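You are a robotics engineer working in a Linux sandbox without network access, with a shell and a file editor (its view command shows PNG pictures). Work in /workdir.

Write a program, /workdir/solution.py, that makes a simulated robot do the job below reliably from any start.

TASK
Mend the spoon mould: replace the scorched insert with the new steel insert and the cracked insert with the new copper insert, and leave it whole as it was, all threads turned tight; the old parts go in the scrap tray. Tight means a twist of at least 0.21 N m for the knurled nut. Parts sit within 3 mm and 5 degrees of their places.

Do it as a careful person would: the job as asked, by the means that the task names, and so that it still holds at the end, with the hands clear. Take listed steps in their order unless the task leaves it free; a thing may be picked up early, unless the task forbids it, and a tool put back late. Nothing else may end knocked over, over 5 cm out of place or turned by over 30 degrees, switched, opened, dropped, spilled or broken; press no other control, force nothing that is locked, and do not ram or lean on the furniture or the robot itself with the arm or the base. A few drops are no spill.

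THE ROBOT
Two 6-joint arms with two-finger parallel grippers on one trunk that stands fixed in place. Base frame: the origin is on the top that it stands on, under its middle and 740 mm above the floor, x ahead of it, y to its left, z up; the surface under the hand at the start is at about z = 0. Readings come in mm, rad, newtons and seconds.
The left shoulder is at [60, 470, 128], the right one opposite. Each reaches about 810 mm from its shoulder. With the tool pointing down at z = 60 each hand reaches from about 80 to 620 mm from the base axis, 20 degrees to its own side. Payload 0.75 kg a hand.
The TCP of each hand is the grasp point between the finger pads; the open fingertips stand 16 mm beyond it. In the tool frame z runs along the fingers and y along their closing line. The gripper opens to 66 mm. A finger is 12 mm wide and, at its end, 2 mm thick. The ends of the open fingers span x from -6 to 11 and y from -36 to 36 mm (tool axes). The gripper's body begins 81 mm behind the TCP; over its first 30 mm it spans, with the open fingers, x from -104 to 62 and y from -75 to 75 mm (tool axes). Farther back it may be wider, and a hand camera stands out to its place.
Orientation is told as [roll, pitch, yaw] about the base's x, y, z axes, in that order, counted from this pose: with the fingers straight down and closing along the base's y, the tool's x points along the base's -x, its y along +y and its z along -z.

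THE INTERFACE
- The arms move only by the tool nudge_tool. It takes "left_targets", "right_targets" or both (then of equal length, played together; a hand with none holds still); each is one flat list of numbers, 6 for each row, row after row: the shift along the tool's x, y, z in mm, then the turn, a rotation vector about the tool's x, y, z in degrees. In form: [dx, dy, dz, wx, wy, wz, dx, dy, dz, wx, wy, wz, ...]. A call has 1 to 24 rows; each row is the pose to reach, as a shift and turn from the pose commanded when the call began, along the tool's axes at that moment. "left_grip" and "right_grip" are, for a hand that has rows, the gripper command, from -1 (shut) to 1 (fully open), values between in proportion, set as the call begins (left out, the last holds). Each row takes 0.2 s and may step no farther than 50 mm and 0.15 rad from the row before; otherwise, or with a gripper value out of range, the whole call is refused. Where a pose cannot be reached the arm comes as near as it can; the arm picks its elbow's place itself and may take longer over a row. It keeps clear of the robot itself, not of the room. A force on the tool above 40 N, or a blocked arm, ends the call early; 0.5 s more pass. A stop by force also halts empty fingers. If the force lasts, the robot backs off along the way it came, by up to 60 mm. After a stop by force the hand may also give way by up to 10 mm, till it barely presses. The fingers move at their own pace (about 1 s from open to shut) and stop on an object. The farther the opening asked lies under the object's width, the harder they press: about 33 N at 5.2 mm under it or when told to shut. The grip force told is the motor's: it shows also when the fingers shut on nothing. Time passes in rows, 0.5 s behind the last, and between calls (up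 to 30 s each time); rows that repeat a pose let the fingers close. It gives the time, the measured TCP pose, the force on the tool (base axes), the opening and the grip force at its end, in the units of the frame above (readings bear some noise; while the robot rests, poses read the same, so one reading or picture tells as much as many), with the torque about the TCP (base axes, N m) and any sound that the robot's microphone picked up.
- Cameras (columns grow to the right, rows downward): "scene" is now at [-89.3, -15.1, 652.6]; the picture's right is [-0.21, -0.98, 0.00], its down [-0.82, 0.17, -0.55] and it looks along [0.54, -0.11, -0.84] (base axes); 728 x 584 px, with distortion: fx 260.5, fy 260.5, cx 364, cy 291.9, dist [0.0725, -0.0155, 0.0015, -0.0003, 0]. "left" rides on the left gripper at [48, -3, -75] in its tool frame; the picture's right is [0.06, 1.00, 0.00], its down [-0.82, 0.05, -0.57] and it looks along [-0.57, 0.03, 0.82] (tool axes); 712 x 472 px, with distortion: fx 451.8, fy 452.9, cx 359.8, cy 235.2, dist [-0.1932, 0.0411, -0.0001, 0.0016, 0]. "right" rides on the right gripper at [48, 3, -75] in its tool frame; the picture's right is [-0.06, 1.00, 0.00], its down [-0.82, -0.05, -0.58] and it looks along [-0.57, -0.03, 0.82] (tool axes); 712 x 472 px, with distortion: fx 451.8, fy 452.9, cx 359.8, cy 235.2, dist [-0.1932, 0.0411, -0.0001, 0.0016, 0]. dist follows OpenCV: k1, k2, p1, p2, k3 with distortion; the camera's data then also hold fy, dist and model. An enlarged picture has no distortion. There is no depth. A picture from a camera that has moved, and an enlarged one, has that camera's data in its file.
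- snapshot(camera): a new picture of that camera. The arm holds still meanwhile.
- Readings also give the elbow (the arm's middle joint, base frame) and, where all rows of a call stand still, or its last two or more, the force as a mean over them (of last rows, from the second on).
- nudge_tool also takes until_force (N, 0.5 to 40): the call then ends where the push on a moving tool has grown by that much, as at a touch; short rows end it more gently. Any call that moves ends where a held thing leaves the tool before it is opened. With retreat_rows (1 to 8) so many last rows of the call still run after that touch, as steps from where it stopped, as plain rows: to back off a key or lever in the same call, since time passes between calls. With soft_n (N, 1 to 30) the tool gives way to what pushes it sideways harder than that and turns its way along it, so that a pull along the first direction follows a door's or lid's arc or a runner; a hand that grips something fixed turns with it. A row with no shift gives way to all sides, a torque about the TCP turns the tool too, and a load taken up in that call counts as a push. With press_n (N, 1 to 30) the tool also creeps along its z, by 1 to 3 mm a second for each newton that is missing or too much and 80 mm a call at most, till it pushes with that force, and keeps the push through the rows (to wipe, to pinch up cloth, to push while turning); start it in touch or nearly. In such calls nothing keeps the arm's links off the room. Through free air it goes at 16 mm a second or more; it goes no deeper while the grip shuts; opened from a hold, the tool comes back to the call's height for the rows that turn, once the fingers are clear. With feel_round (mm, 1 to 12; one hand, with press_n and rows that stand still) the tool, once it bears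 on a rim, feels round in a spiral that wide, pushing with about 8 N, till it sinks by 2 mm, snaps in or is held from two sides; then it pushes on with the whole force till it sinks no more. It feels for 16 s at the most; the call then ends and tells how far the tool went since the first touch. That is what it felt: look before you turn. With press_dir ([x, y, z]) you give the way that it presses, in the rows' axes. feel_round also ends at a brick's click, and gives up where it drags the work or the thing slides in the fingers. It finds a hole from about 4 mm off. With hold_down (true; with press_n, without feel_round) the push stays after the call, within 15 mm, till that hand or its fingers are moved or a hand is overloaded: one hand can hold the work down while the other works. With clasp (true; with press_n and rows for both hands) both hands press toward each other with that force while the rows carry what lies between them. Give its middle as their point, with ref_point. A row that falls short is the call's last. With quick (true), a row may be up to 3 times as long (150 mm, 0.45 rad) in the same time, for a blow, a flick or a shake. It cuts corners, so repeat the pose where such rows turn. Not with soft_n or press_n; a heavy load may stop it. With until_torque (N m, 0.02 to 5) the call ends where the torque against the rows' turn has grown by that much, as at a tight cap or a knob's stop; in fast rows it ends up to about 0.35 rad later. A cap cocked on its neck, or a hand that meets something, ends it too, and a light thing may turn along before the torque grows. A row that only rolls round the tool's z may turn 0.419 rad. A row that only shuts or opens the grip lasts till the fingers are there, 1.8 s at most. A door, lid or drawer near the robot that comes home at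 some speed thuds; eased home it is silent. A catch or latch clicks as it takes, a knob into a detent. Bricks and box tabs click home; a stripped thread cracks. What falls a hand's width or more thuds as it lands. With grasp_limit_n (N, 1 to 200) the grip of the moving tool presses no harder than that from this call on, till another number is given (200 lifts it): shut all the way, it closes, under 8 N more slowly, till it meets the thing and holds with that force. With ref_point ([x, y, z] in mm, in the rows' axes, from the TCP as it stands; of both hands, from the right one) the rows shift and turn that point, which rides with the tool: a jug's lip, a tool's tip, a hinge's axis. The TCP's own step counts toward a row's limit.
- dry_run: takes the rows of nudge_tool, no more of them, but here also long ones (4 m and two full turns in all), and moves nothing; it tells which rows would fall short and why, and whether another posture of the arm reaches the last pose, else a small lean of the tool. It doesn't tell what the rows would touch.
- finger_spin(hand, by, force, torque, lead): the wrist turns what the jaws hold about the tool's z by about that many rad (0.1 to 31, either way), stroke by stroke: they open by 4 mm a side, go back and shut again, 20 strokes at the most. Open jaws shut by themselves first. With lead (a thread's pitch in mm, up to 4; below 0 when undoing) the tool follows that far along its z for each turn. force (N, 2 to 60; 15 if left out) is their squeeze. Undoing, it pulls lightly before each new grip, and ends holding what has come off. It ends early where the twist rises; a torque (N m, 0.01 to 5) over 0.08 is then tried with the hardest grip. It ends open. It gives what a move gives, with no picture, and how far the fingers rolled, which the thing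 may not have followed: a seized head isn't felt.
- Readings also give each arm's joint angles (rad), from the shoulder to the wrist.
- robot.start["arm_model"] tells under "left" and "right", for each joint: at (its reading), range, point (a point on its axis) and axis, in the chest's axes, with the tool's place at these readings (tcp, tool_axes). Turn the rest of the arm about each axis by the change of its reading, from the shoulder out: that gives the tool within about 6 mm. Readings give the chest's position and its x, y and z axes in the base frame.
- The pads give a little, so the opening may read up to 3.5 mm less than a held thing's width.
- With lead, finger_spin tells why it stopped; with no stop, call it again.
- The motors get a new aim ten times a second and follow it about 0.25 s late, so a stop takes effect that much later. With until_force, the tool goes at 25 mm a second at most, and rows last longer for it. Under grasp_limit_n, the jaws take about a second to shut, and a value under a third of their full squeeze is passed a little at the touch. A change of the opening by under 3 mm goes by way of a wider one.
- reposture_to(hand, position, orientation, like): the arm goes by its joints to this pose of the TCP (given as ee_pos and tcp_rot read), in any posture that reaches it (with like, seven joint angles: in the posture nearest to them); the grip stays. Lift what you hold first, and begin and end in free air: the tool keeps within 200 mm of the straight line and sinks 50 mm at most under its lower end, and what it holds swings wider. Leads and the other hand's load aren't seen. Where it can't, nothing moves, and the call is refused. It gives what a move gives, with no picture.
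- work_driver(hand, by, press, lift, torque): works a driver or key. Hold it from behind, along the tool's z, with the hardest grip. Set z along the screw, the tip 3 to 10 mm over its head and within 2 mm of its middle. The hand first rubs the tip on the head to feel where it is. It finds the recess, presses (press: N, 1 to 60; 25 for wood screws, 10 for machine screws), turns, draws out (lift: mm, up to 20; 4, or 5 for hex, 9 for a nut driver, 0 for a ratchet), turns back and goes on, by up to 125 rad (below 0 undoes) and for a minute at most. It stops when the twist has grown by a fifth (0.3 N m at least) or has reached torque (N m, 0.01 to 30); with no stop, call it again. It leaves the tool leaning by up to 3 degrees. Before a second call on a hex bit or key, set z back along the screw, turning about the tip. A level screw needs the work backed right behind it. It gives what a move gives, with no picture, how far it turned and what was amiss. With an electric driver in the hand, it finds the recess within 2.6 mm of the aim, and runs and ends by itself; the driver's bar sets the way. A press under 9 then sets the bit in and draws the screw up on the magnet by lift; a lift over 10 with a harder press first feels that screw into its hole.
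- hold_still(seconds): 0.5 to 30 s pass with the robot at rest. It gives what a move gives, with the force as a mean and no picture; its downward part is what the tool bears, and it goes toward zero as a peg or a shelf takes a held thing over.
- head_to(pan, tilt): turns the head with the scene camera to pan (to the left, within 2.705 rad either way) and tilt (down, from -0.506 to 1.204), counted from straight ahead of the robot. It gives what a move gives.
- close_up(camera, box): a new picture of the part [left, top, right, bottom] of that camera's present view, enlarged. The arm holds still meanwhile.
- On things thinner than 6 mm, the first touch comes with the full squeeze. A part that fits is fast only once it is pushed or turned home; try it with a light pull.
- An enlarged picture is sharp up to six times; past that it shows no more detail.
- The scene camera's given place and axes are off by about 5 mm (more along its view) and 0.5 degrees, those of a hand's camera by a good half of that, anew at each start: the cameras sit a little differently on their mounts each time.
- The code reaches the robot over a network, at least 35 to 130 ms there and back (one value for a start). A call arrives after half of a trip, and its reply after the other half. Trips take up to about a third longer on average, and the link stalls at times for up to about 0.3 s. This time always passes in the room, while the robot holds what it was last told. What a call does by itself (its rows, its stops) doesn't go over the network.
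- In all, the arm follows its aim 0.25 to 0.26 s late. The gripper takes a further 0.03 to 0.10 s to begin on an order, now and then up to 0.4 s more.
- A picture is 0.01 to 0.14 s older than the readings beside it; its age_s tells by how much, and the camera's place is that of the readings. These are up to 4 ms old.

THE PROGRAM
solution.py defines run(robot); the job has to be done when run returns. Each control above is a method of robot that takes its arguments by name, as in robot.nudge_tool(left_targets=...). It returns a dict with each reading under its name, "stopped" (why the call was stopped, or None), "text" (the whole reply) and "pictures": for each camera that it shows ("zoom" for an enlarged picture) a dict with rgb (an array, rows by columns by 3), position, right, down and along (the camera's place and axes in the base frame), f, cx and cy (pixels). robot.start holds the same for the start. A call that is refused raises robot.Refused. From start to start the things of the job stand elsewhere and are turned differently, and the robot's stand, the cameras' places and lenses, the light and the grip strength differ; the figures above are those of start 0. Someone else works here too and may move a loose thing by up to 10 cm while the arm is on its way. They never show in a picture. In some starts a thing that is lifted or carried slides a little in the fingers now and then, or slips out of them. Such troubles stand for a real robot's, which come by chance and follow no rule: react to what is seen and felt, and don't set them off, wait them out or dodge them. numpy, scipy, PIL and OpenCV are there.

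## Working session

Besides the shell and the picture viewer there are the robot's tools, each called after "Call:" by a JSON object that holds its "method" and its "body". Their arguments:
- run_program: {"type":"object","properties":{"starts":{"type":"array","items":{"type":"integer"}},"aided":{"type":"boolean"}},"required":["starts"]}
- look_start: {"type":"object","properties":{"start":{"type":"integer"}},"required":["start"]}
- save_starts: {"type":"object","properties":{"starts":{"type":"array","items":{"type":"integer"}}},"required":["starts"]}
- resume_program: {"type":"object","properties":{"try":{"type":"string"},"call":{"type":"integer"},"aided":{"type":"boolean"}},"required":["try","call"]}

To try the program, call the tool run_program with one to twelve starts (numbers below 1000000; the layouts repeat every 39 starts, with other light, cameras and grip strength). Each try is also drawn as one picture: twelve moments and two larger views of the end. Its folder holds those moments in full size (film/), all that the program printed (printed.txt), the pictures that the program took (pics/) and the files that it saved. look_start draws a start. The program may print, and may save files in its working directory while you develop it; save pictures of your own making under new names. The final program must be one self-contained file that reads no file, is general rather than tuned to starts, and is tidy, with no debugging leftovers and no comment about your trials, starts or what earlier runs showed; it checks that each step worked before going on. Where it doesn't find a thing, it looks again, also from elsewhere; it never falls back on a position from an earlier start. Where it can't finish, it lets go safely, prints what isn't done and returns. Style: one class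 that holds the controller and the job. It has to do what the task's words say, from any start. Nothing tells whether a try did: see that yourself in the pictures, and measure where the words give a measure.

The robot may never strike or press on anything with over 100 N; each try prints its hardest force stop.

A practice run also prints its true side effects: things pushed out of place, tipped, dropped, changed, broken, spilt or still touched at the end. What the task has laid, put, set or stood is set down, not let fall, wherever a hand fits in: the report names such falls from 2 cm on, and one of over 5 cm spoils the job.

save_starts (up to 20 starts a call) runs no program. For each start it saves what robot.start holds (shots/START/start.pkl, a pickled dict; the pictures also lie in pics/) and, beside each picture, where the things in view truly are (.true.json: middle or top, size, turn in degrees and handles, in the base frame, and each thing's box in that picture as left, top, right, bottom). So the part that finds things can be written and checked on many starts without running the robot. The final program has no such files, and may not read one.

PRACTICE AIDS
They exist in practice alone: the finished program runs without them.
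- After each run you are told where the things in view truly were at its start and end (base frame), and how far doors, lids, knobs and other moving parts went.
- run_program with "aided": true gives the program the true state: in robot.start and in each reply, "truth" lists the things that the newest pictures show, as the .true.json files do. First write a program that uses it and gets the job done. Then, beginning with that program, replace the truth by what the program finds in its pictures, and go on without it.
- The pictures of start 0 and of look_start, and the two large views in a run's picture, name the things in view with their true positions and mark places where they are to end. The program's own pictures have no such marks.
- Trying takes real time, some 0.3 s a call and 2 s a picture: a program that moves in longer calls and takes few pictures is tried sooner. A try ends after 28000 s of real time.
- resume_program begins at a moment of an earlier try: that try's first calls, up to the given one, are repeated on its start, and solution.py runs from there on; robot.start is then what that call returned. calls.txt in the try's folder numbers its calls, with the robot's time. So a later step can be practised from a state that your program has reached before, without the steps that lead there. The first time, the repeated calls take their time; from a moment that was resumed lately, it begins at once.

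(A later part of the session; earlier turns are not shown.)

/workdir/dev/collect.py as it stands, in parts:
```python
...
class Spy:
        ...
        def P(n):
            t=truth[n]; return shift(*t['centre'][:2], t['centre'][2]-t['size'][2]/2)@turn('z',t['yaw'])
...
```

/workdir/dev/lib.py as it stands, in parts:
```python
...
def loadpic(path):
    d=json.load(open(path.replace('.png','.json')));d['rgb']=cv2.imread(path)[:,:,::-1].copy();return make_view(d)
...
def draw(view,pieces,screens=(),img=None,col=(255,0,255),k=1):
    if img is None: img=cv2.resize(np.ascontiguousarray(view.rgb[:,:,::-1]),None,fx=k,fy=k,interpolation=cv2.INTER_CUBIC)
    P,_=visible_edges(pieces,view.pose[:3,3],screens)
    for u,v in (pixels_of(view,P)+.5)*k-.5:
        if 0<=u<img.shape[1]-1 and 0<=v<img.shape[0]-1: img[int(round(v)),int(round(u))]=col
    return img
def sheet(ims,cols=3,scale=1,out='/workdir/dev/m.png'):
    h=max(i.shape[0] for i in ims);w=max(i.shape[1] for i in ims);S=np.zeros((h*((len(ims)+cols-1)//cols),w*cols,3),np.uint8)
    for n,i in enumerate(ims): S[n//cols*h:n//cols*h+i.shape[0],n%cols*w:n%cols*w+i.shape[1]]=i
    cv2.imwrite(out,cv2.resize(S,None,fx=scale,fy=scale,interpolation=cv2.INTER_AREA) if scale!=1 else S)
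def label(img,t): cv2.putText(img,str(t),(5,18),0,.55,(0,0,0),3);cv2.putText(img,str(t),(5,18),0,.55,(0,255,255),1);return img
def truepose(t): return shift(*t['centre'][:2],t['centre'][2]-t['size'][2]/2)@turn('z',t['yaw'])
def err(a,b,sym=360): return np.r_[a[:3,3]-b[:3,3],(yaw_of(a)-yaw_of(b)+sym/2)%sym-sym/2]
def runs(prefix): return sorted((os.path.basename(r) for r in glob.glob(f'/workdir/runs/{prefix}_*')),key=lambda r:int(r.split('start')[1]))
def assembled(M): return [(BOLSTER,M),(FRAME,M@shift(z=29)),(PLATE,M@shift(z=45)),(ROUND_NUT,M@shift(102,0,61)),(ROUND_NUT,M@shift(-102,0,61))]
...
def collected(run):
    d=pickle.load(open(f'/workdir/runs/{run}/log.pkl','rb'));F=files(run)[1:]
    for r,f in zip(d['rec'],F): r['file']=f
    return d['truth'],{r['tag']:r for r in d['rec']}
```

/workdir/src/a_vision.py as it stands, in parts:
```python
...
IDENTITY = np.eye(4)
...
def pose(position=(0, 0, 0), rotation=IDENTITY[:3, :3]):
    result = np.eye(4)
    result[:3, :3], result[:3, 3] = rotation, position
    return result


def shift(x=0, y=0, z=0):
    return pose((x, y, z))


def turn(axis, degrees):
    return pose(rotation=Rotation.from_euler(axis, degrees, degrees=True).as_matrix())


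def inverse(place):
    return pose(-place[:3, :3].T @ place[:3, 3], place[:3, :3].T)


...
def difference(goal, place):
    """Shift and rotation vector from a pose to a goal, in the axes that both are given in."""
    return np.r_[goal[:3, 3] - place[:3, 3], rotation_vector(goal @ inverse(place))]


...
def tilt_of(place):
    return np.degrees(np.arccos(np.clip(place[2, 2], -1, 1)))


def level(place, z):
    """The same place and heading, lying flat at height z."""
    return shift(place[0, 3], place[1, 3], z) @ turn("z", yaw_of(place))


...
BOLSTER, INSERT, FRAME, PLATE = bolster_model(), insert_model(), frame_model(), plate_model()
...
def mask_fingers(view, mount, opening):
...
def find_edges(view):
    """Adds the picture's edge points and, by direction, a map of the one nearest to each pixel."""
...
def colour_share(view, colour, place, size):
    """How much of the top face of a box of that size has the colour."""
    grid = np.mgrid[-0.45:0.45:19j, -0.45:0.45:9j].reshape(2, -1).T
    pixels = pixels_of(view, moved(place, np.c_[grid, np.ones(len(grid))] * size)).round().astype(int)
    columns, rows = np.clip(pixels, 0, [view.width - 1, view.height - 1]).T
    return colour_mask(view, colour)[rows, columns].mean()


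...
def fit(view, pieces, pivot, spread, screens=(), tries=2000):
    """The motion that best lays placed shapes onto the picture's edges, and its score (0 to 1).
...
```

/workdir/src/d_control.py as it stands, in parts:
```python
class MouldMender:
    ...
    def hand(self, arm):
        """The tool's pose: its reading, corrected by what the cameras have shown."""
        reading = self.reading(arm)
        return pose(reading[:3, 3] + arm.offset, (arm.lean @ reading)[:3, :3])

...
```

```bash
cd /workdir && cat dev/lib.py dev/spy.py dev/collect.py
```

```text
import sys,pickle,json,glob,time,os
exec(''.join(open(f).read() for f in sorted(glob.glob('/workdir/src/[abc]_*.py'))))
np.set_printoptions(suppress=True,precision=1,linewidth=220)
def loadpic(path):
    d=json.load(open(path.replace('.png','.json')));d['rgb']=cv2.imread(path)[:,:,::-1].copy();return make_view(d)
def pic(run,n): return loadpic(glob.glob(f'/workdir/runs/{run}/pics/{n:03d}_*.png')[0])
def draw(view,pieces,screens=(),img=None,col=(255,0,255),k=1):
    if img is None: img=cv2.resize(np.ascontiguousarray(view.rgb[:,:,::-1]),None,fx=k,fy=k,interpolation=cv2.INTER_CUBIC)
    P,_=visible_edges(pieces,view.pose[:3,3],screens)
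    for u,v in (pixels_of(view,P)+.5)*k-.5:
        if 0<=u<img.shape[1]-1 and 0<=v<img.shape[0]-1: img[int(round(v)),int(round(u))]=col
    return img
def sheet(ims,cols=3,scale=1,out='/workdir/dev/m.png'):
    h=max(i.shape[0] for i in ims);w=max(i.shape[1] for i in ims);S=np.zeros((h*((len(ims)+cols-1)//cols),w*cols,3),np.uint8)
    for n,i in enumerate(ims): S[n//cols*h:n//cols*h+i.shape[0],n%cols*w:n%cols*w+i.shape[1]]=i
    cv2.imwrite(out,cv2.resize(S,None,fx=scale,fy=scale,interpolation=cv2.INTER_AREA) if scale!=1 else S)
def label(img,t): cv2.putText(img,str(t),(5,18),0,.55,(0,0,0),3);cv2.putText(img,str(t),(5,18),0,.55,(0,255,255),1);return img
def truepose(t): return shift(*t['centre'][:2],t['centre'][2]-t['size'][2]/2)@turn('z',t['yaw'])
def err(a,b,sym=360): return np.r_[a[:3,3]-b[:3,3],(yaw_of(a)-yaw_of(b)+sym/2)%sym-sym/2]
def runs(prefix): return sorted((os.path.basename(r) for r in glob.glob(f'/workdir/runs/{prefix}_*')),key=lambda r:int(r.split('start')[1]))
def assembled(M): return [(BOLSTER,M),(FRAME,M@shift(z=29)),(PLATE,M@shift(z=45)),(ROUND_NUT,M@shift(102,0,61)),(ROUND_NUT,M@shift(-102,0,61))]
def files(run): return [f for f in sorted(glob.glob(f'/workdir/runs/{run}/pics/*.png'),key=lambda f:int(os.path.basename(f).split('_')[0])) if not os.path.basename(f).startswith('000_')]
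def collected(run):
    d=pickle.load(open(f'/workdir/runs/{run}/log.pkl','rb'));F=files(run)[1:]
    for r,f in zip(d['rec'],F): r['file']=f
    return d['truth'],{r['tag']:r for r in d['rec']}

import pickle, time
np.set_printoptions(suppress=True, precision=2, linewidth=200)
class Spy:
    def __init__(s, robot): s.robot=robot; s.start=robot.start; s.Refused=robot.Refused; s.n=0; s.log=[]
    def __getattr__(s, name):
        f=getattr(s.robot,name)
        def g(**k):
            r=f(**k); s.n+=1
            s.log.append((name,k,{a:b for a,b in r.items() if a not in('pictures','text')}))
            return r
        return g

import pickle, time
np.set_printoptions(suppress=True, precision=2, linewidth=200)
class Spy:
    def __init__(s, robot): s.robot=robot; s.start=robot.start; s.Refused=robot.Refused; s.n=0; s.log=[]
    def __getattr__(s, name):
        f=getattr(s.robot,name)
        def g(**k):
            r=f(**k); s.n+=1
            s.log.append((name,k,{a:b for a,b in r.items() if a not in('pictures','text')}))
            return r
        return g
def run(robot):
    spy=Spy(robot); m=MouldMender(spy); rec=[]; t0=time.time()
    try:
        for arm in m.arms:
            m.calibrate(arm, robot.start['pictures'][arm.side]) or print('no calibration',arm.side)
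            m.travel(arm, arm.rest)
        m.readings=spy.head_to(pan=-0.1, tilt=1.0)
        r=spy.snapshot(camera='scene'); m.head=make_view(r['pictures']['scene'])
        truth={t['name']:t for t in r['truth']}
        def P(n):
            t=truth[n]; return shift(*t['centre'][:2], t['centre'][2]-t['size'][2]/2)@turn('z',t['yaw'])
        def note(tag,v,**k): rec.append(dict(tag=tag,n=spy.n,pose=v.pose,**k))
        note('overview',m.scan((240,-70,0),480))
        note('tileL',m.scan((270,130,0),300)); note('tileR',m.scan((240,-260,0),300))
        M=level(P('mould bolster'),6)
        note('mould',m.scan(moved(M,(0,0,45)),175))
        for n in('steel insert','copper insert'):
            if n in truth: note(n,m.scan(P(n)[:3,3],160))
        def look(arm,tag):
            v=m.glance(arm); note(tag,v,side=arm.side,mount=arm.mount,hand=m.hand(arm),opening=m.opening(arm))
        for s in(-1,1):
            stud=M@shift(102*s,0,61); arm=min(m.arms,key=lambda a:distance_from(a,stud))
            g=stud@turn('z',90-90*s)@shift(20,0,79)@FROM_ABOVE
            m.travel(arm,g); pass
            look(arm,f'nut{s}')
            m.glide(arm,[g@shift(-20,0,20)]); m.settle(arm,g@shift(-20,0,20),1); look(arm,f'nutnear{s}')
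            m.travel(arm,arm.rest)
        for n in('steel insert','copper insert'):
            if n not in truth: continue
            p=P(n); arm=min(m.arms,key=lambda a:distance_from(a,p))
            gs=[p@turn('z',a)@shift(17,0,90)@FROM_ABOVE for a in(0,180)]
            g=min(gs,key=lambda g:abs(posture(arm,leaned(arm,g))[5]))
            m.travel(arm,g,opening=48)
            look(arm,'hand '+n); m.travel(arm,arm.rest)
    finally:
        print('real',time.time()-t0,'clock',m.readings['clock'])
        pickle.dump(dict(rec=rec,log=spy.log,truth=truth,start={a:b for a,b in robot.start.items() if a!='pictures'}),open('log.pkl','wb'))
```

```bash
cd /workdir && cat > dev/t5.py <<'EOF'
exec(open('/workdir/dev/lib.py').read())
ims=[]
def hv(r):
    v=loadpic(r['file']); v.pose=r['pose']; mask_fingers(v,r['mount'],r['opening']); return find_edges(v)
for run in runs('014'):
    T,R=collected(run); M=level(truepose(T['mould bolster']),6)
    for s in (-1,1):
        out=[]
        fix=IDENTITY
        for tag,sp,tr in ((f'nut{s}',(6,6,6,3,3,3),20000),(f'nutnear{s}',(2,2,2,1,1,1),2000)):
            r=R[tag]; v=hv(r); v.pose=fix@v.pose; hand=fix@r['hand']; t=time.time()
            mo,sc=fit(v,assembled(M),pose(hand[:3,3]),sp,tries=tr)
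            fix=inverse(mo)@fix
            d=difference(fix@r['hand'],r['hand'])
            out.append(f"{sc:.2f} {d[:3]} {np.degrees(d[3:])} {time.time()-t:.1f}s")
            if len(ims)<12 and run in('014_start1','014_start4','014_start9'): ims.append(label(draw(v,[(a,mo@b) for a,b in assembled(M)]),run+tag+' %.2f'%sc))
        print(run,r['side'],*out)
sheet(ims,4,.7)
EOF
python dev/t5.py
```

```text
014_start1 right 0.84 [-3.8  4.4  0.7] [ 2.   0.6 -4.5] 0.8s 0.84 [-3.9  4.4  0.6] [ 2.1  0.7 -4.6] 0.1s
014_start1 right 0.85 [-2.3  5.5  1.3] [ 1.7  0.1 -4.9] 0.6s 0.86 [-2.4  5.4  0.9] [ 1.6  0.2 -4.9] 0.1s
014_start2 left 0.86 [ 4.2  1.  -0.6] [ 2.4 -2.5  1.5] 0.6s 0.82 [ 3.6  1.  -1.3] [ 2.3 -2.5  1.5] 0.1s
014_start2 right 0.88 [ 1.9 -7.3  1.1] [-1.6  2.6  4.8] 0.6s 0.87 [ 2.  -7.7  0.8] [-1.7  2.5  4.8] 0.1s
014_start3 right 0.82 [ 4.8 -1.3 -2.3] [-2.7 -1.9 -0.4] 0.6s 0.82 [ 5.  -1.7 -2.5] [-2.7 -1.8  0.1] 0.1s
014_start3 right 0.87 [ 5.6 -2.2 -0.2] [-3.5 -1.2  0.8] 0.5s 0.88 [ 5.4 -2.3 -0.9] [-3.4 -1.2  1. ] 0.1s
014_start4 left 0.91 [ 1.9  0.5 -1. ] [ 1.9 -1.  -1.1] 0.5s 0.88 [ 1.7  0.5 -1.3] [ 1.9 -1.1 -1.1] 0.1s
014_start4 right 0.86 [-2.3  1.3  0.8] [ 0.9  1.2 -1.4] 0.6s 0.88 [-1.9  0.7  0.3] [ 0.9  1.3 -1.4] 0.1s
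014_start5 right 0.89 [-1.1 -1.7  3.1] [ 0.8  1.3 -0.1] 0.6s 0.90 [-1.  -1.8  2.5] [ 0.8  1.2 -0.1] 0.1s
014_start5 right 0.89 [-0.2 -0.4  1.6] [ 0.5  1.  -0.3] 0.6s 0.90 [ 0.2 -0.9  1.8] [ 0.6  1.  -0.3] 0.1s
014_start7 right 0.88 [ 4.9 -4.2  0.9] [-1.3 -0.4  0.7] 0.6s 0.89 [ 4.6 -4.4  0.4] [-1.5 -0.4  1. ] 0.1s
014_start7 right 0.89 [ 3.6 -4.   0.4] [-2.3 -0.1  1.2] 0.6s 0.89 [ 3.2 -3.8  0. ] [-2.2 -0.1  1.3] 0.1s
014_start8 left 0.84 [-3.  -3.9  1.5] [-0.7  0.6 -2.2] 0.6s 0.87 [-2.9 -3.7  1. ] [-0.7  0.5 -2.1] 0.1s
014_start8 right 0.85 [-1.   4.7  1.7] [ 1.1 -1.3 -1.5] 0.6s 0.84 [-1.1  5.2  1.7] [ 1.4 -1.2 -1.5] 0.1s
014_start9 left 0.87 [2.2 3.3 1.1] [1.1 0.7 0.7] 0.5s 0.86 [2.3 3.2 1. ] [0.9 0.7 0.7] 0.1s
014_start9 right 0.86 [-1.4  4.5 -1.1] [ 0.7 -1.  -1.3] 0.5s 0.88 [-1.5  4.6 -1.5] [ 0.8 -1.  -1.3] 0.1s
014_start10 right 0.88 [ 2.1 -3.   3.1] [ 0.2  1.3 -1.9] 0.5s 0.88 [ 1.8 -3.1  2.6] [ 0.1  1.3 -1.8] 0.1s
014_start10 right 0.89 [-1.2 -0.8  1.5] [-0.2  1.2 -1.9] 0.5s 0.90 [-0.9 -0.9  1.3] [-0.2  1.3 -1.9] 0.1s
014_start13 right 0.85 [-3.5  2.4  1. ] [ 2.8  1.5 -1.8] 0.6s 0.86 [-3.6  2.6  0.7] [ 2.8  1.4 -2.1] 0.1s
014_start13 right 0.85 [-4.1  3.9  0.9] [ 2.6  1.  -2.7] 0.6s 0.87 [-3.8  3.8  0.6] [ 2.6  1.  -2.9] 0.1s
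014_start17 left 0.86 [-1.2  2.   3.1] [-0.8  2.8 -1.7] 0.6s 0.86 [-1.3  1.7  3.1] [-0.9  2.7 -1.6] 0.1s
014_start17 right 0.89 [-2.9  6.8  1.3] [ 1.4 -1.5  0.2] 0.6s 0.90 [-3.2  7.   1. ] [ 1.6 -1.6  0.2] 0.1s
014_start19 left 0.85 [-0.3  7.4  4.2] [0.3 3.  4.5] 0.6s 0.84 [0.3 7.4 4.1] [0.3 3.1 4.5] 0.1s
014_start19 right 0.87 [-5.   7.6  2.2] [3.7 0.6 0.1] 0.6s 0.87 [-5.3  7.5  2.4] [3.6 0.7 0.1] 0.1s
```

View /workdir/dev/m.png

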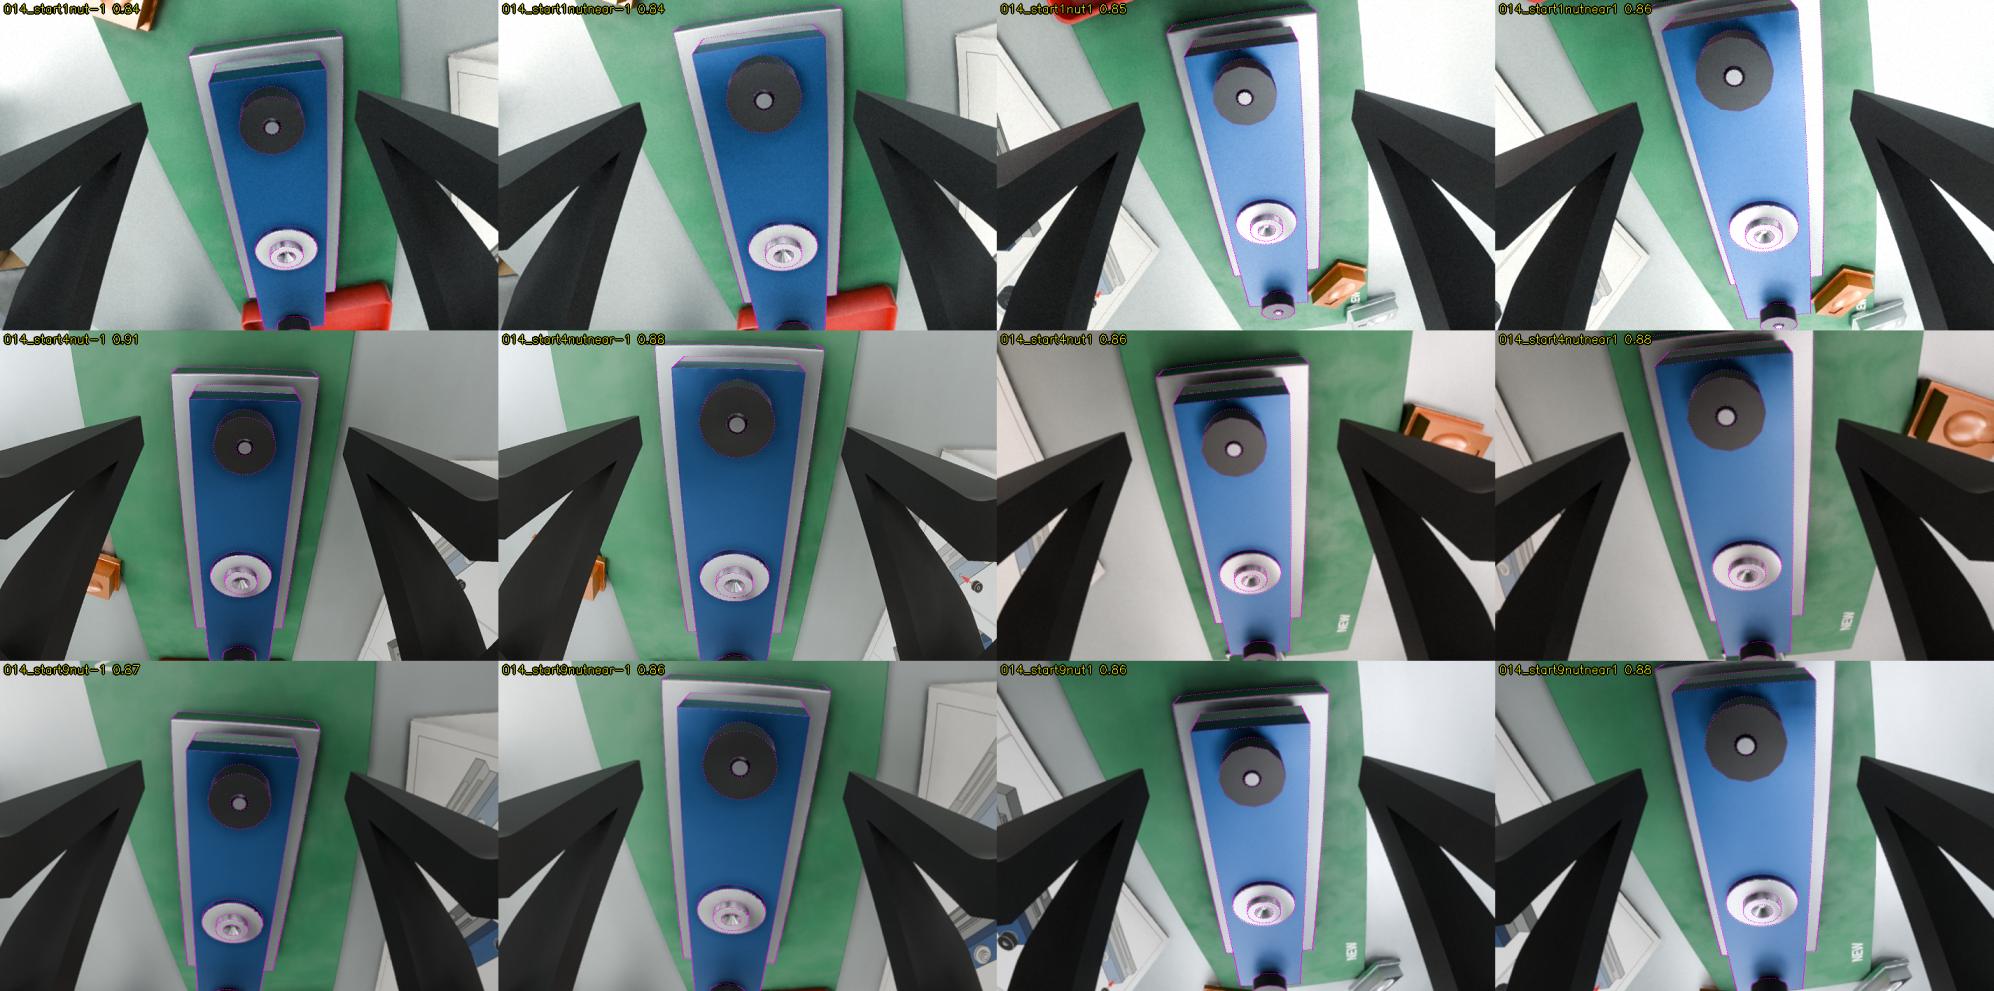

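```bash
cd /workdir && cat > dev/t6.py <<'EOF'
exec(open('/workdir/dev/lib.py').read())
ims=[]
def hv(r):
    v=loadpic(r['file']); v.pose=r['pose']; mask_fingers(v,r['mount'],r['opening']); return find_edges(v)
for run in runs('014'):
    T,R=collected(run)
    for n in ('steel insert','copper insert'):
        if 'hand '+n not in R: continue
        r=R['hand '+n]; v=hv(r); P=truepose(T[n]); out=[]; best=None
        for a in (0,180):
            Q=P@turn('z',a)
            mo,sc=fit(v,[(INSERT,Q)],Q@shift(z=12),(7,7,5,5,5,4),tries=8000)
            out.append(f"{sc:.2f} {err(mo@Q,Q)} t{tilt_of(mo@Q):.1f}")
            if best is None or sc>best[0]: best=(sc,mo@Q)
        print(run,n[:5],r['side'],*out, '%.2f'%colour_share(v,'grey' if n[0]=='s' else 'orange',best[1],(64,34,23)))
        img=draw(v,[(INSERT,best[1])])
        ims.append(label(img[:330,150:560].copy(),run+' %.2f'%best[0]))
sheet(ims,6,.8)
EOF
python dev/t6.py
```

```text
014_start1 steel left 0.65 [-0.9 -2.8 -0.2  0.4] t9.5 0.51 [-0.8 -2.7 -0.3  0.3] t9.3 1.00
014_start1 coppe left 0.67 [-2.5 -2.9  1.1  0.3] t2.2 0.60 [-2.5 -3.   1.1  0.3] t2.2 0.98
014_start2 steel left 0.68 [-11.3  -3.7   2.6  -0.8] t3.6 0.61 [-11.4  -3.8   2.5  -0.9] t3.9 1.00
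014_start2 coppe left 0.78 [-5.7 -8.3  0.2 -1.1] t8.0 0.68 [-12.3 -12.4   1.2  -1. ] t7.0 0.76
014_start3 steel right 0.67 [-9.4  6.6  1.2 -1.3] t6.1 0.54 [-9.3  6.6  1.  -1.4] t6.4 1.00
014_start3 coppe left 0.80 [ 7.9  9.5 -2.5 -1.6] t3.8 0.68 [ 7.9  9.4 -2.5 -1.5] t3.8 0.98
014_start4 steel left 0.81 [-3.1 -2.4  1.4  1.9] t1.5 0.66 [-3.  -2.3  1.2  1.9] t1.2 1.00
014_start4 coppe right 0.76 [ 4.9 -0.6  0.1  2.2] t5.6 0.61 [ 4.8 -0.6  0.1  2.3] t5.3 0.76
014_start5 steel left 0.71 [ 0.8 -8.4  0.6 -0.8] t7.1 0.64 [ 0.8 -8.9 -0.1 -1.2] t7.8 1.00
014_start5 coppe left 0.80 [-1.8 -8.3  0.4 -0.6] t6.1 0.65 [-1.7 -8.4  0.  -0.7] t5.9 0.99
014_start7 steel left 0.79 [-5.2 -6.2  1.9  3.9] t3.7 0.65 [-5.2 -6.2  2.   3.9] t3.8 1.00
014_start7 coppe right 0.70 [-2.5  7.8 -1.2 -1.5] t4.6 0.59 [-2.5  7.9 -1.3 -1.5] t4.7 0.55
014_start8 steel left 0.72 [ 1.7  4.  -0.6  1.5] t5.6 0.64 [ 1.7  4.  -0.7  1.5] t5.6 1.00
014_start8 coppe right 0.67 [ 5.5 -9.7 -0.6  1.2] t1.6 0.56 [ 5.4 -9.7 -0.6  1.2] t1.6 1.00
014_start9 steel left 0.67 [-0.5 -5.5 -0.9 -0.9] t8.5 0.59 [-0.5 -5.6 -1.3 -0.8] t8.2 1.00
014_start9 coppe left 0.76 [-0.  -3.7  0.6 -0.5] t0.6 0.63 [-0.  -3.9  0.5 -0.6] t0.6 0.98
014_start10 steel right 0.77 [ 1.5  3.4 -2.4  1.3] t10.8 0.67 [ 1.5  3.4 -2.4  1.3] t10.7 1.00
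014_start10 coppe left 0.80 [0.3 5.4 0.8 3.1] t1.2 0.67 [0.3 5.4 0.7 3.1] t1.3 1.00
014_start13 steel left 0.77 [ 0.9  5.  -0.1 -0.8] t7.6 0.67 [ 0.9  5.1 -0.3 -0.7] t7.4 1.00
014_start13 coppe left 0.76 [-1.6  4.9  1.2 -0.5] t1.0 0.63 [-1.6  4.8  1.1 -0.5] t1.1 0.98
014_start17 steel left 0.80 [ 5.3  1.9 -0.3  0.7] t2.6 0.65 [ 5.3  1.9 -0.3  0.7] t2.7 1.00
014_start17 coppe left 0.85 [ 3.1  3.2 -1.4  0.8] t5.3 0.73 [ 3.3  3.3 -1.7  0.8] t5.1 1.00
014_start19 steel right 0.70 [ 15.6 -13.    0.6   1.1] t3.9 0.60 [ 15.6 -13.    0.6   1.1] t3.8 1.00
014_start19 coppe left 0.82 [ 4.9 -5.9 -2.2 -4.2] t4.4 0.68 [ 5.  -5.8 -2.4 -4.1] t4.6 0.95
```

View /workdir/dev/m.png

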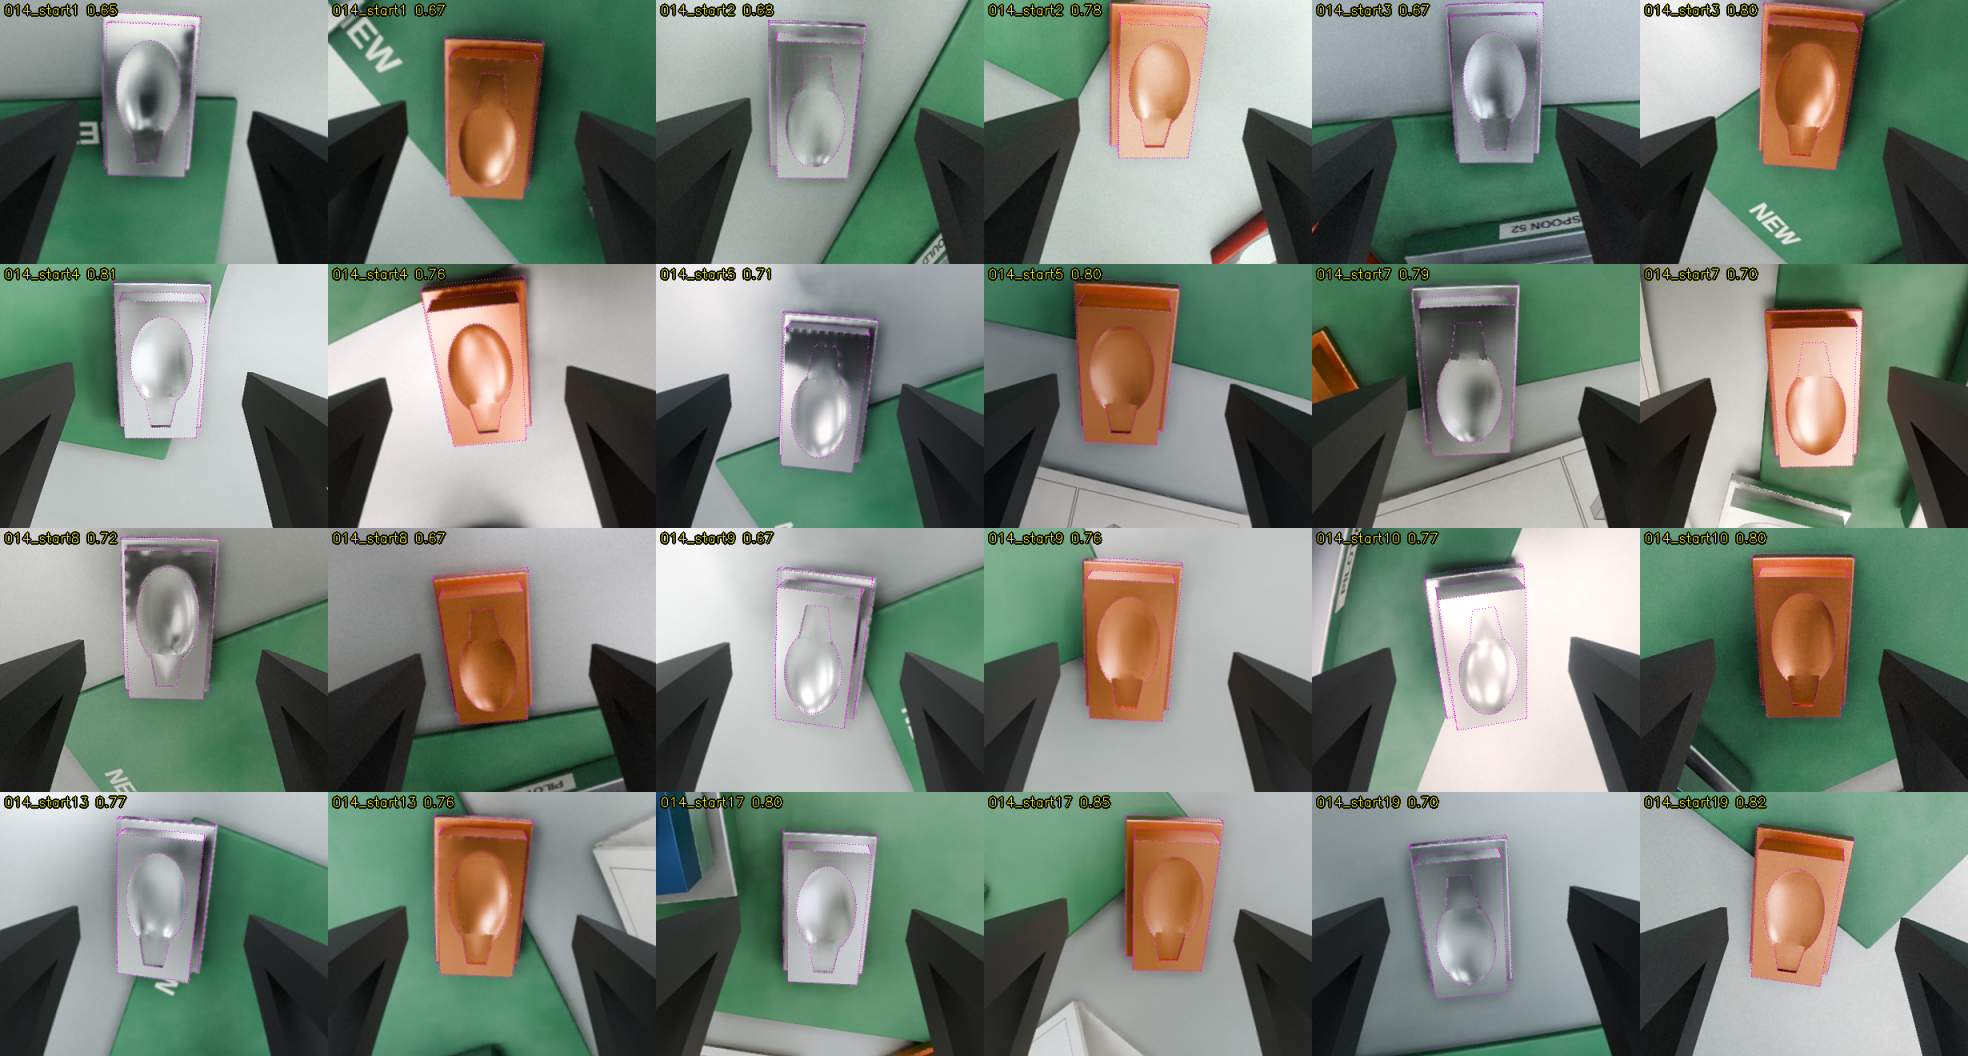

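```bash
cd /workdir && ls runs/009_start6/pics/*.png | sed 's/.*\///' | tr '\n' ' ' | cut -c1-1500; echo; ls runs/008_start6/pics/*.png | sed 's/.*\///' | tr '\n' ' '| cut -c1-1500; cat dev/mont.py
```

```text
157_scene.png 161_right.png 165_right.png 167_right.png 168_zoom.png 169_zoom.png 170_zoom.png 174_right.png 177_right.png 181_right.png 185_right.png 188_right.png 191_right.png 194_right.png 197_right.png 200_right.png 203_right.png 204_zoom.png 209_right.png 213_right.png 215_right.png 216_zoom.png 217_zoom.png 218_zoom.png 220_right.png 223_right.png 225_right.png 227_right.png 229_right.png 232_right.png 241_right.png 

068_scene.png 071_right.png 079_right.png 085_right.png 120_right.png 127_right.png 128_zoom.png 132_right.png 136_right.png 138_right.png 142_right.png 145_right.png 148_right.png 151_right.png 154_right.png 155_zoom.png 
import sys
from PIL import Image, ImageDraw
def mont(files,out,cols=3,scale=1.0):
    ims=[Image.open(f).convert('RGB') for f in files]
    w=int(max(i.width for i in ims)*scale);h=int(max(i.height for i in ims)*scale)
    W=Image.new('RGB',(w*cols,h*((len(ims)+cols-1)//cols)))
    for i,(im,f) in enumerate(zip(ims,files)):
        im=im.resize((int(im.width*scale),int(im.height*scale)),Image.LANCZOS)
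        ImageDraw.Draw(im).text((4,4),f.split('/')[-1],fill=(255,0,255))
        W.paste(im,((i%cols)*w,(i//cols)*h))
    W.save(out)
if __name__=='__main__':
    mont(sys.argv[3:],'/workdir/dev/m.png',int(sys.argv[1]),float(sys.argv[2]))
```

```bash
cd /workdir && A=runs/008_start6/pics; B=runs/009_start6/pics; python dev/mont.py 4 0.68 $A/071_right.png $A/079_right.png $A/085_right.png $A/127_right.png $A/138_right.png $A/151_right.png $A/155_zoom.png $B/177_right.png $B/191_right.png $B/203_right.png $B/204_zoom.png $B/215_right.png $B/217_zoom.png $B/220_right.png $B/227_right.png $B/232_right.png
```

```text
(no output)
```

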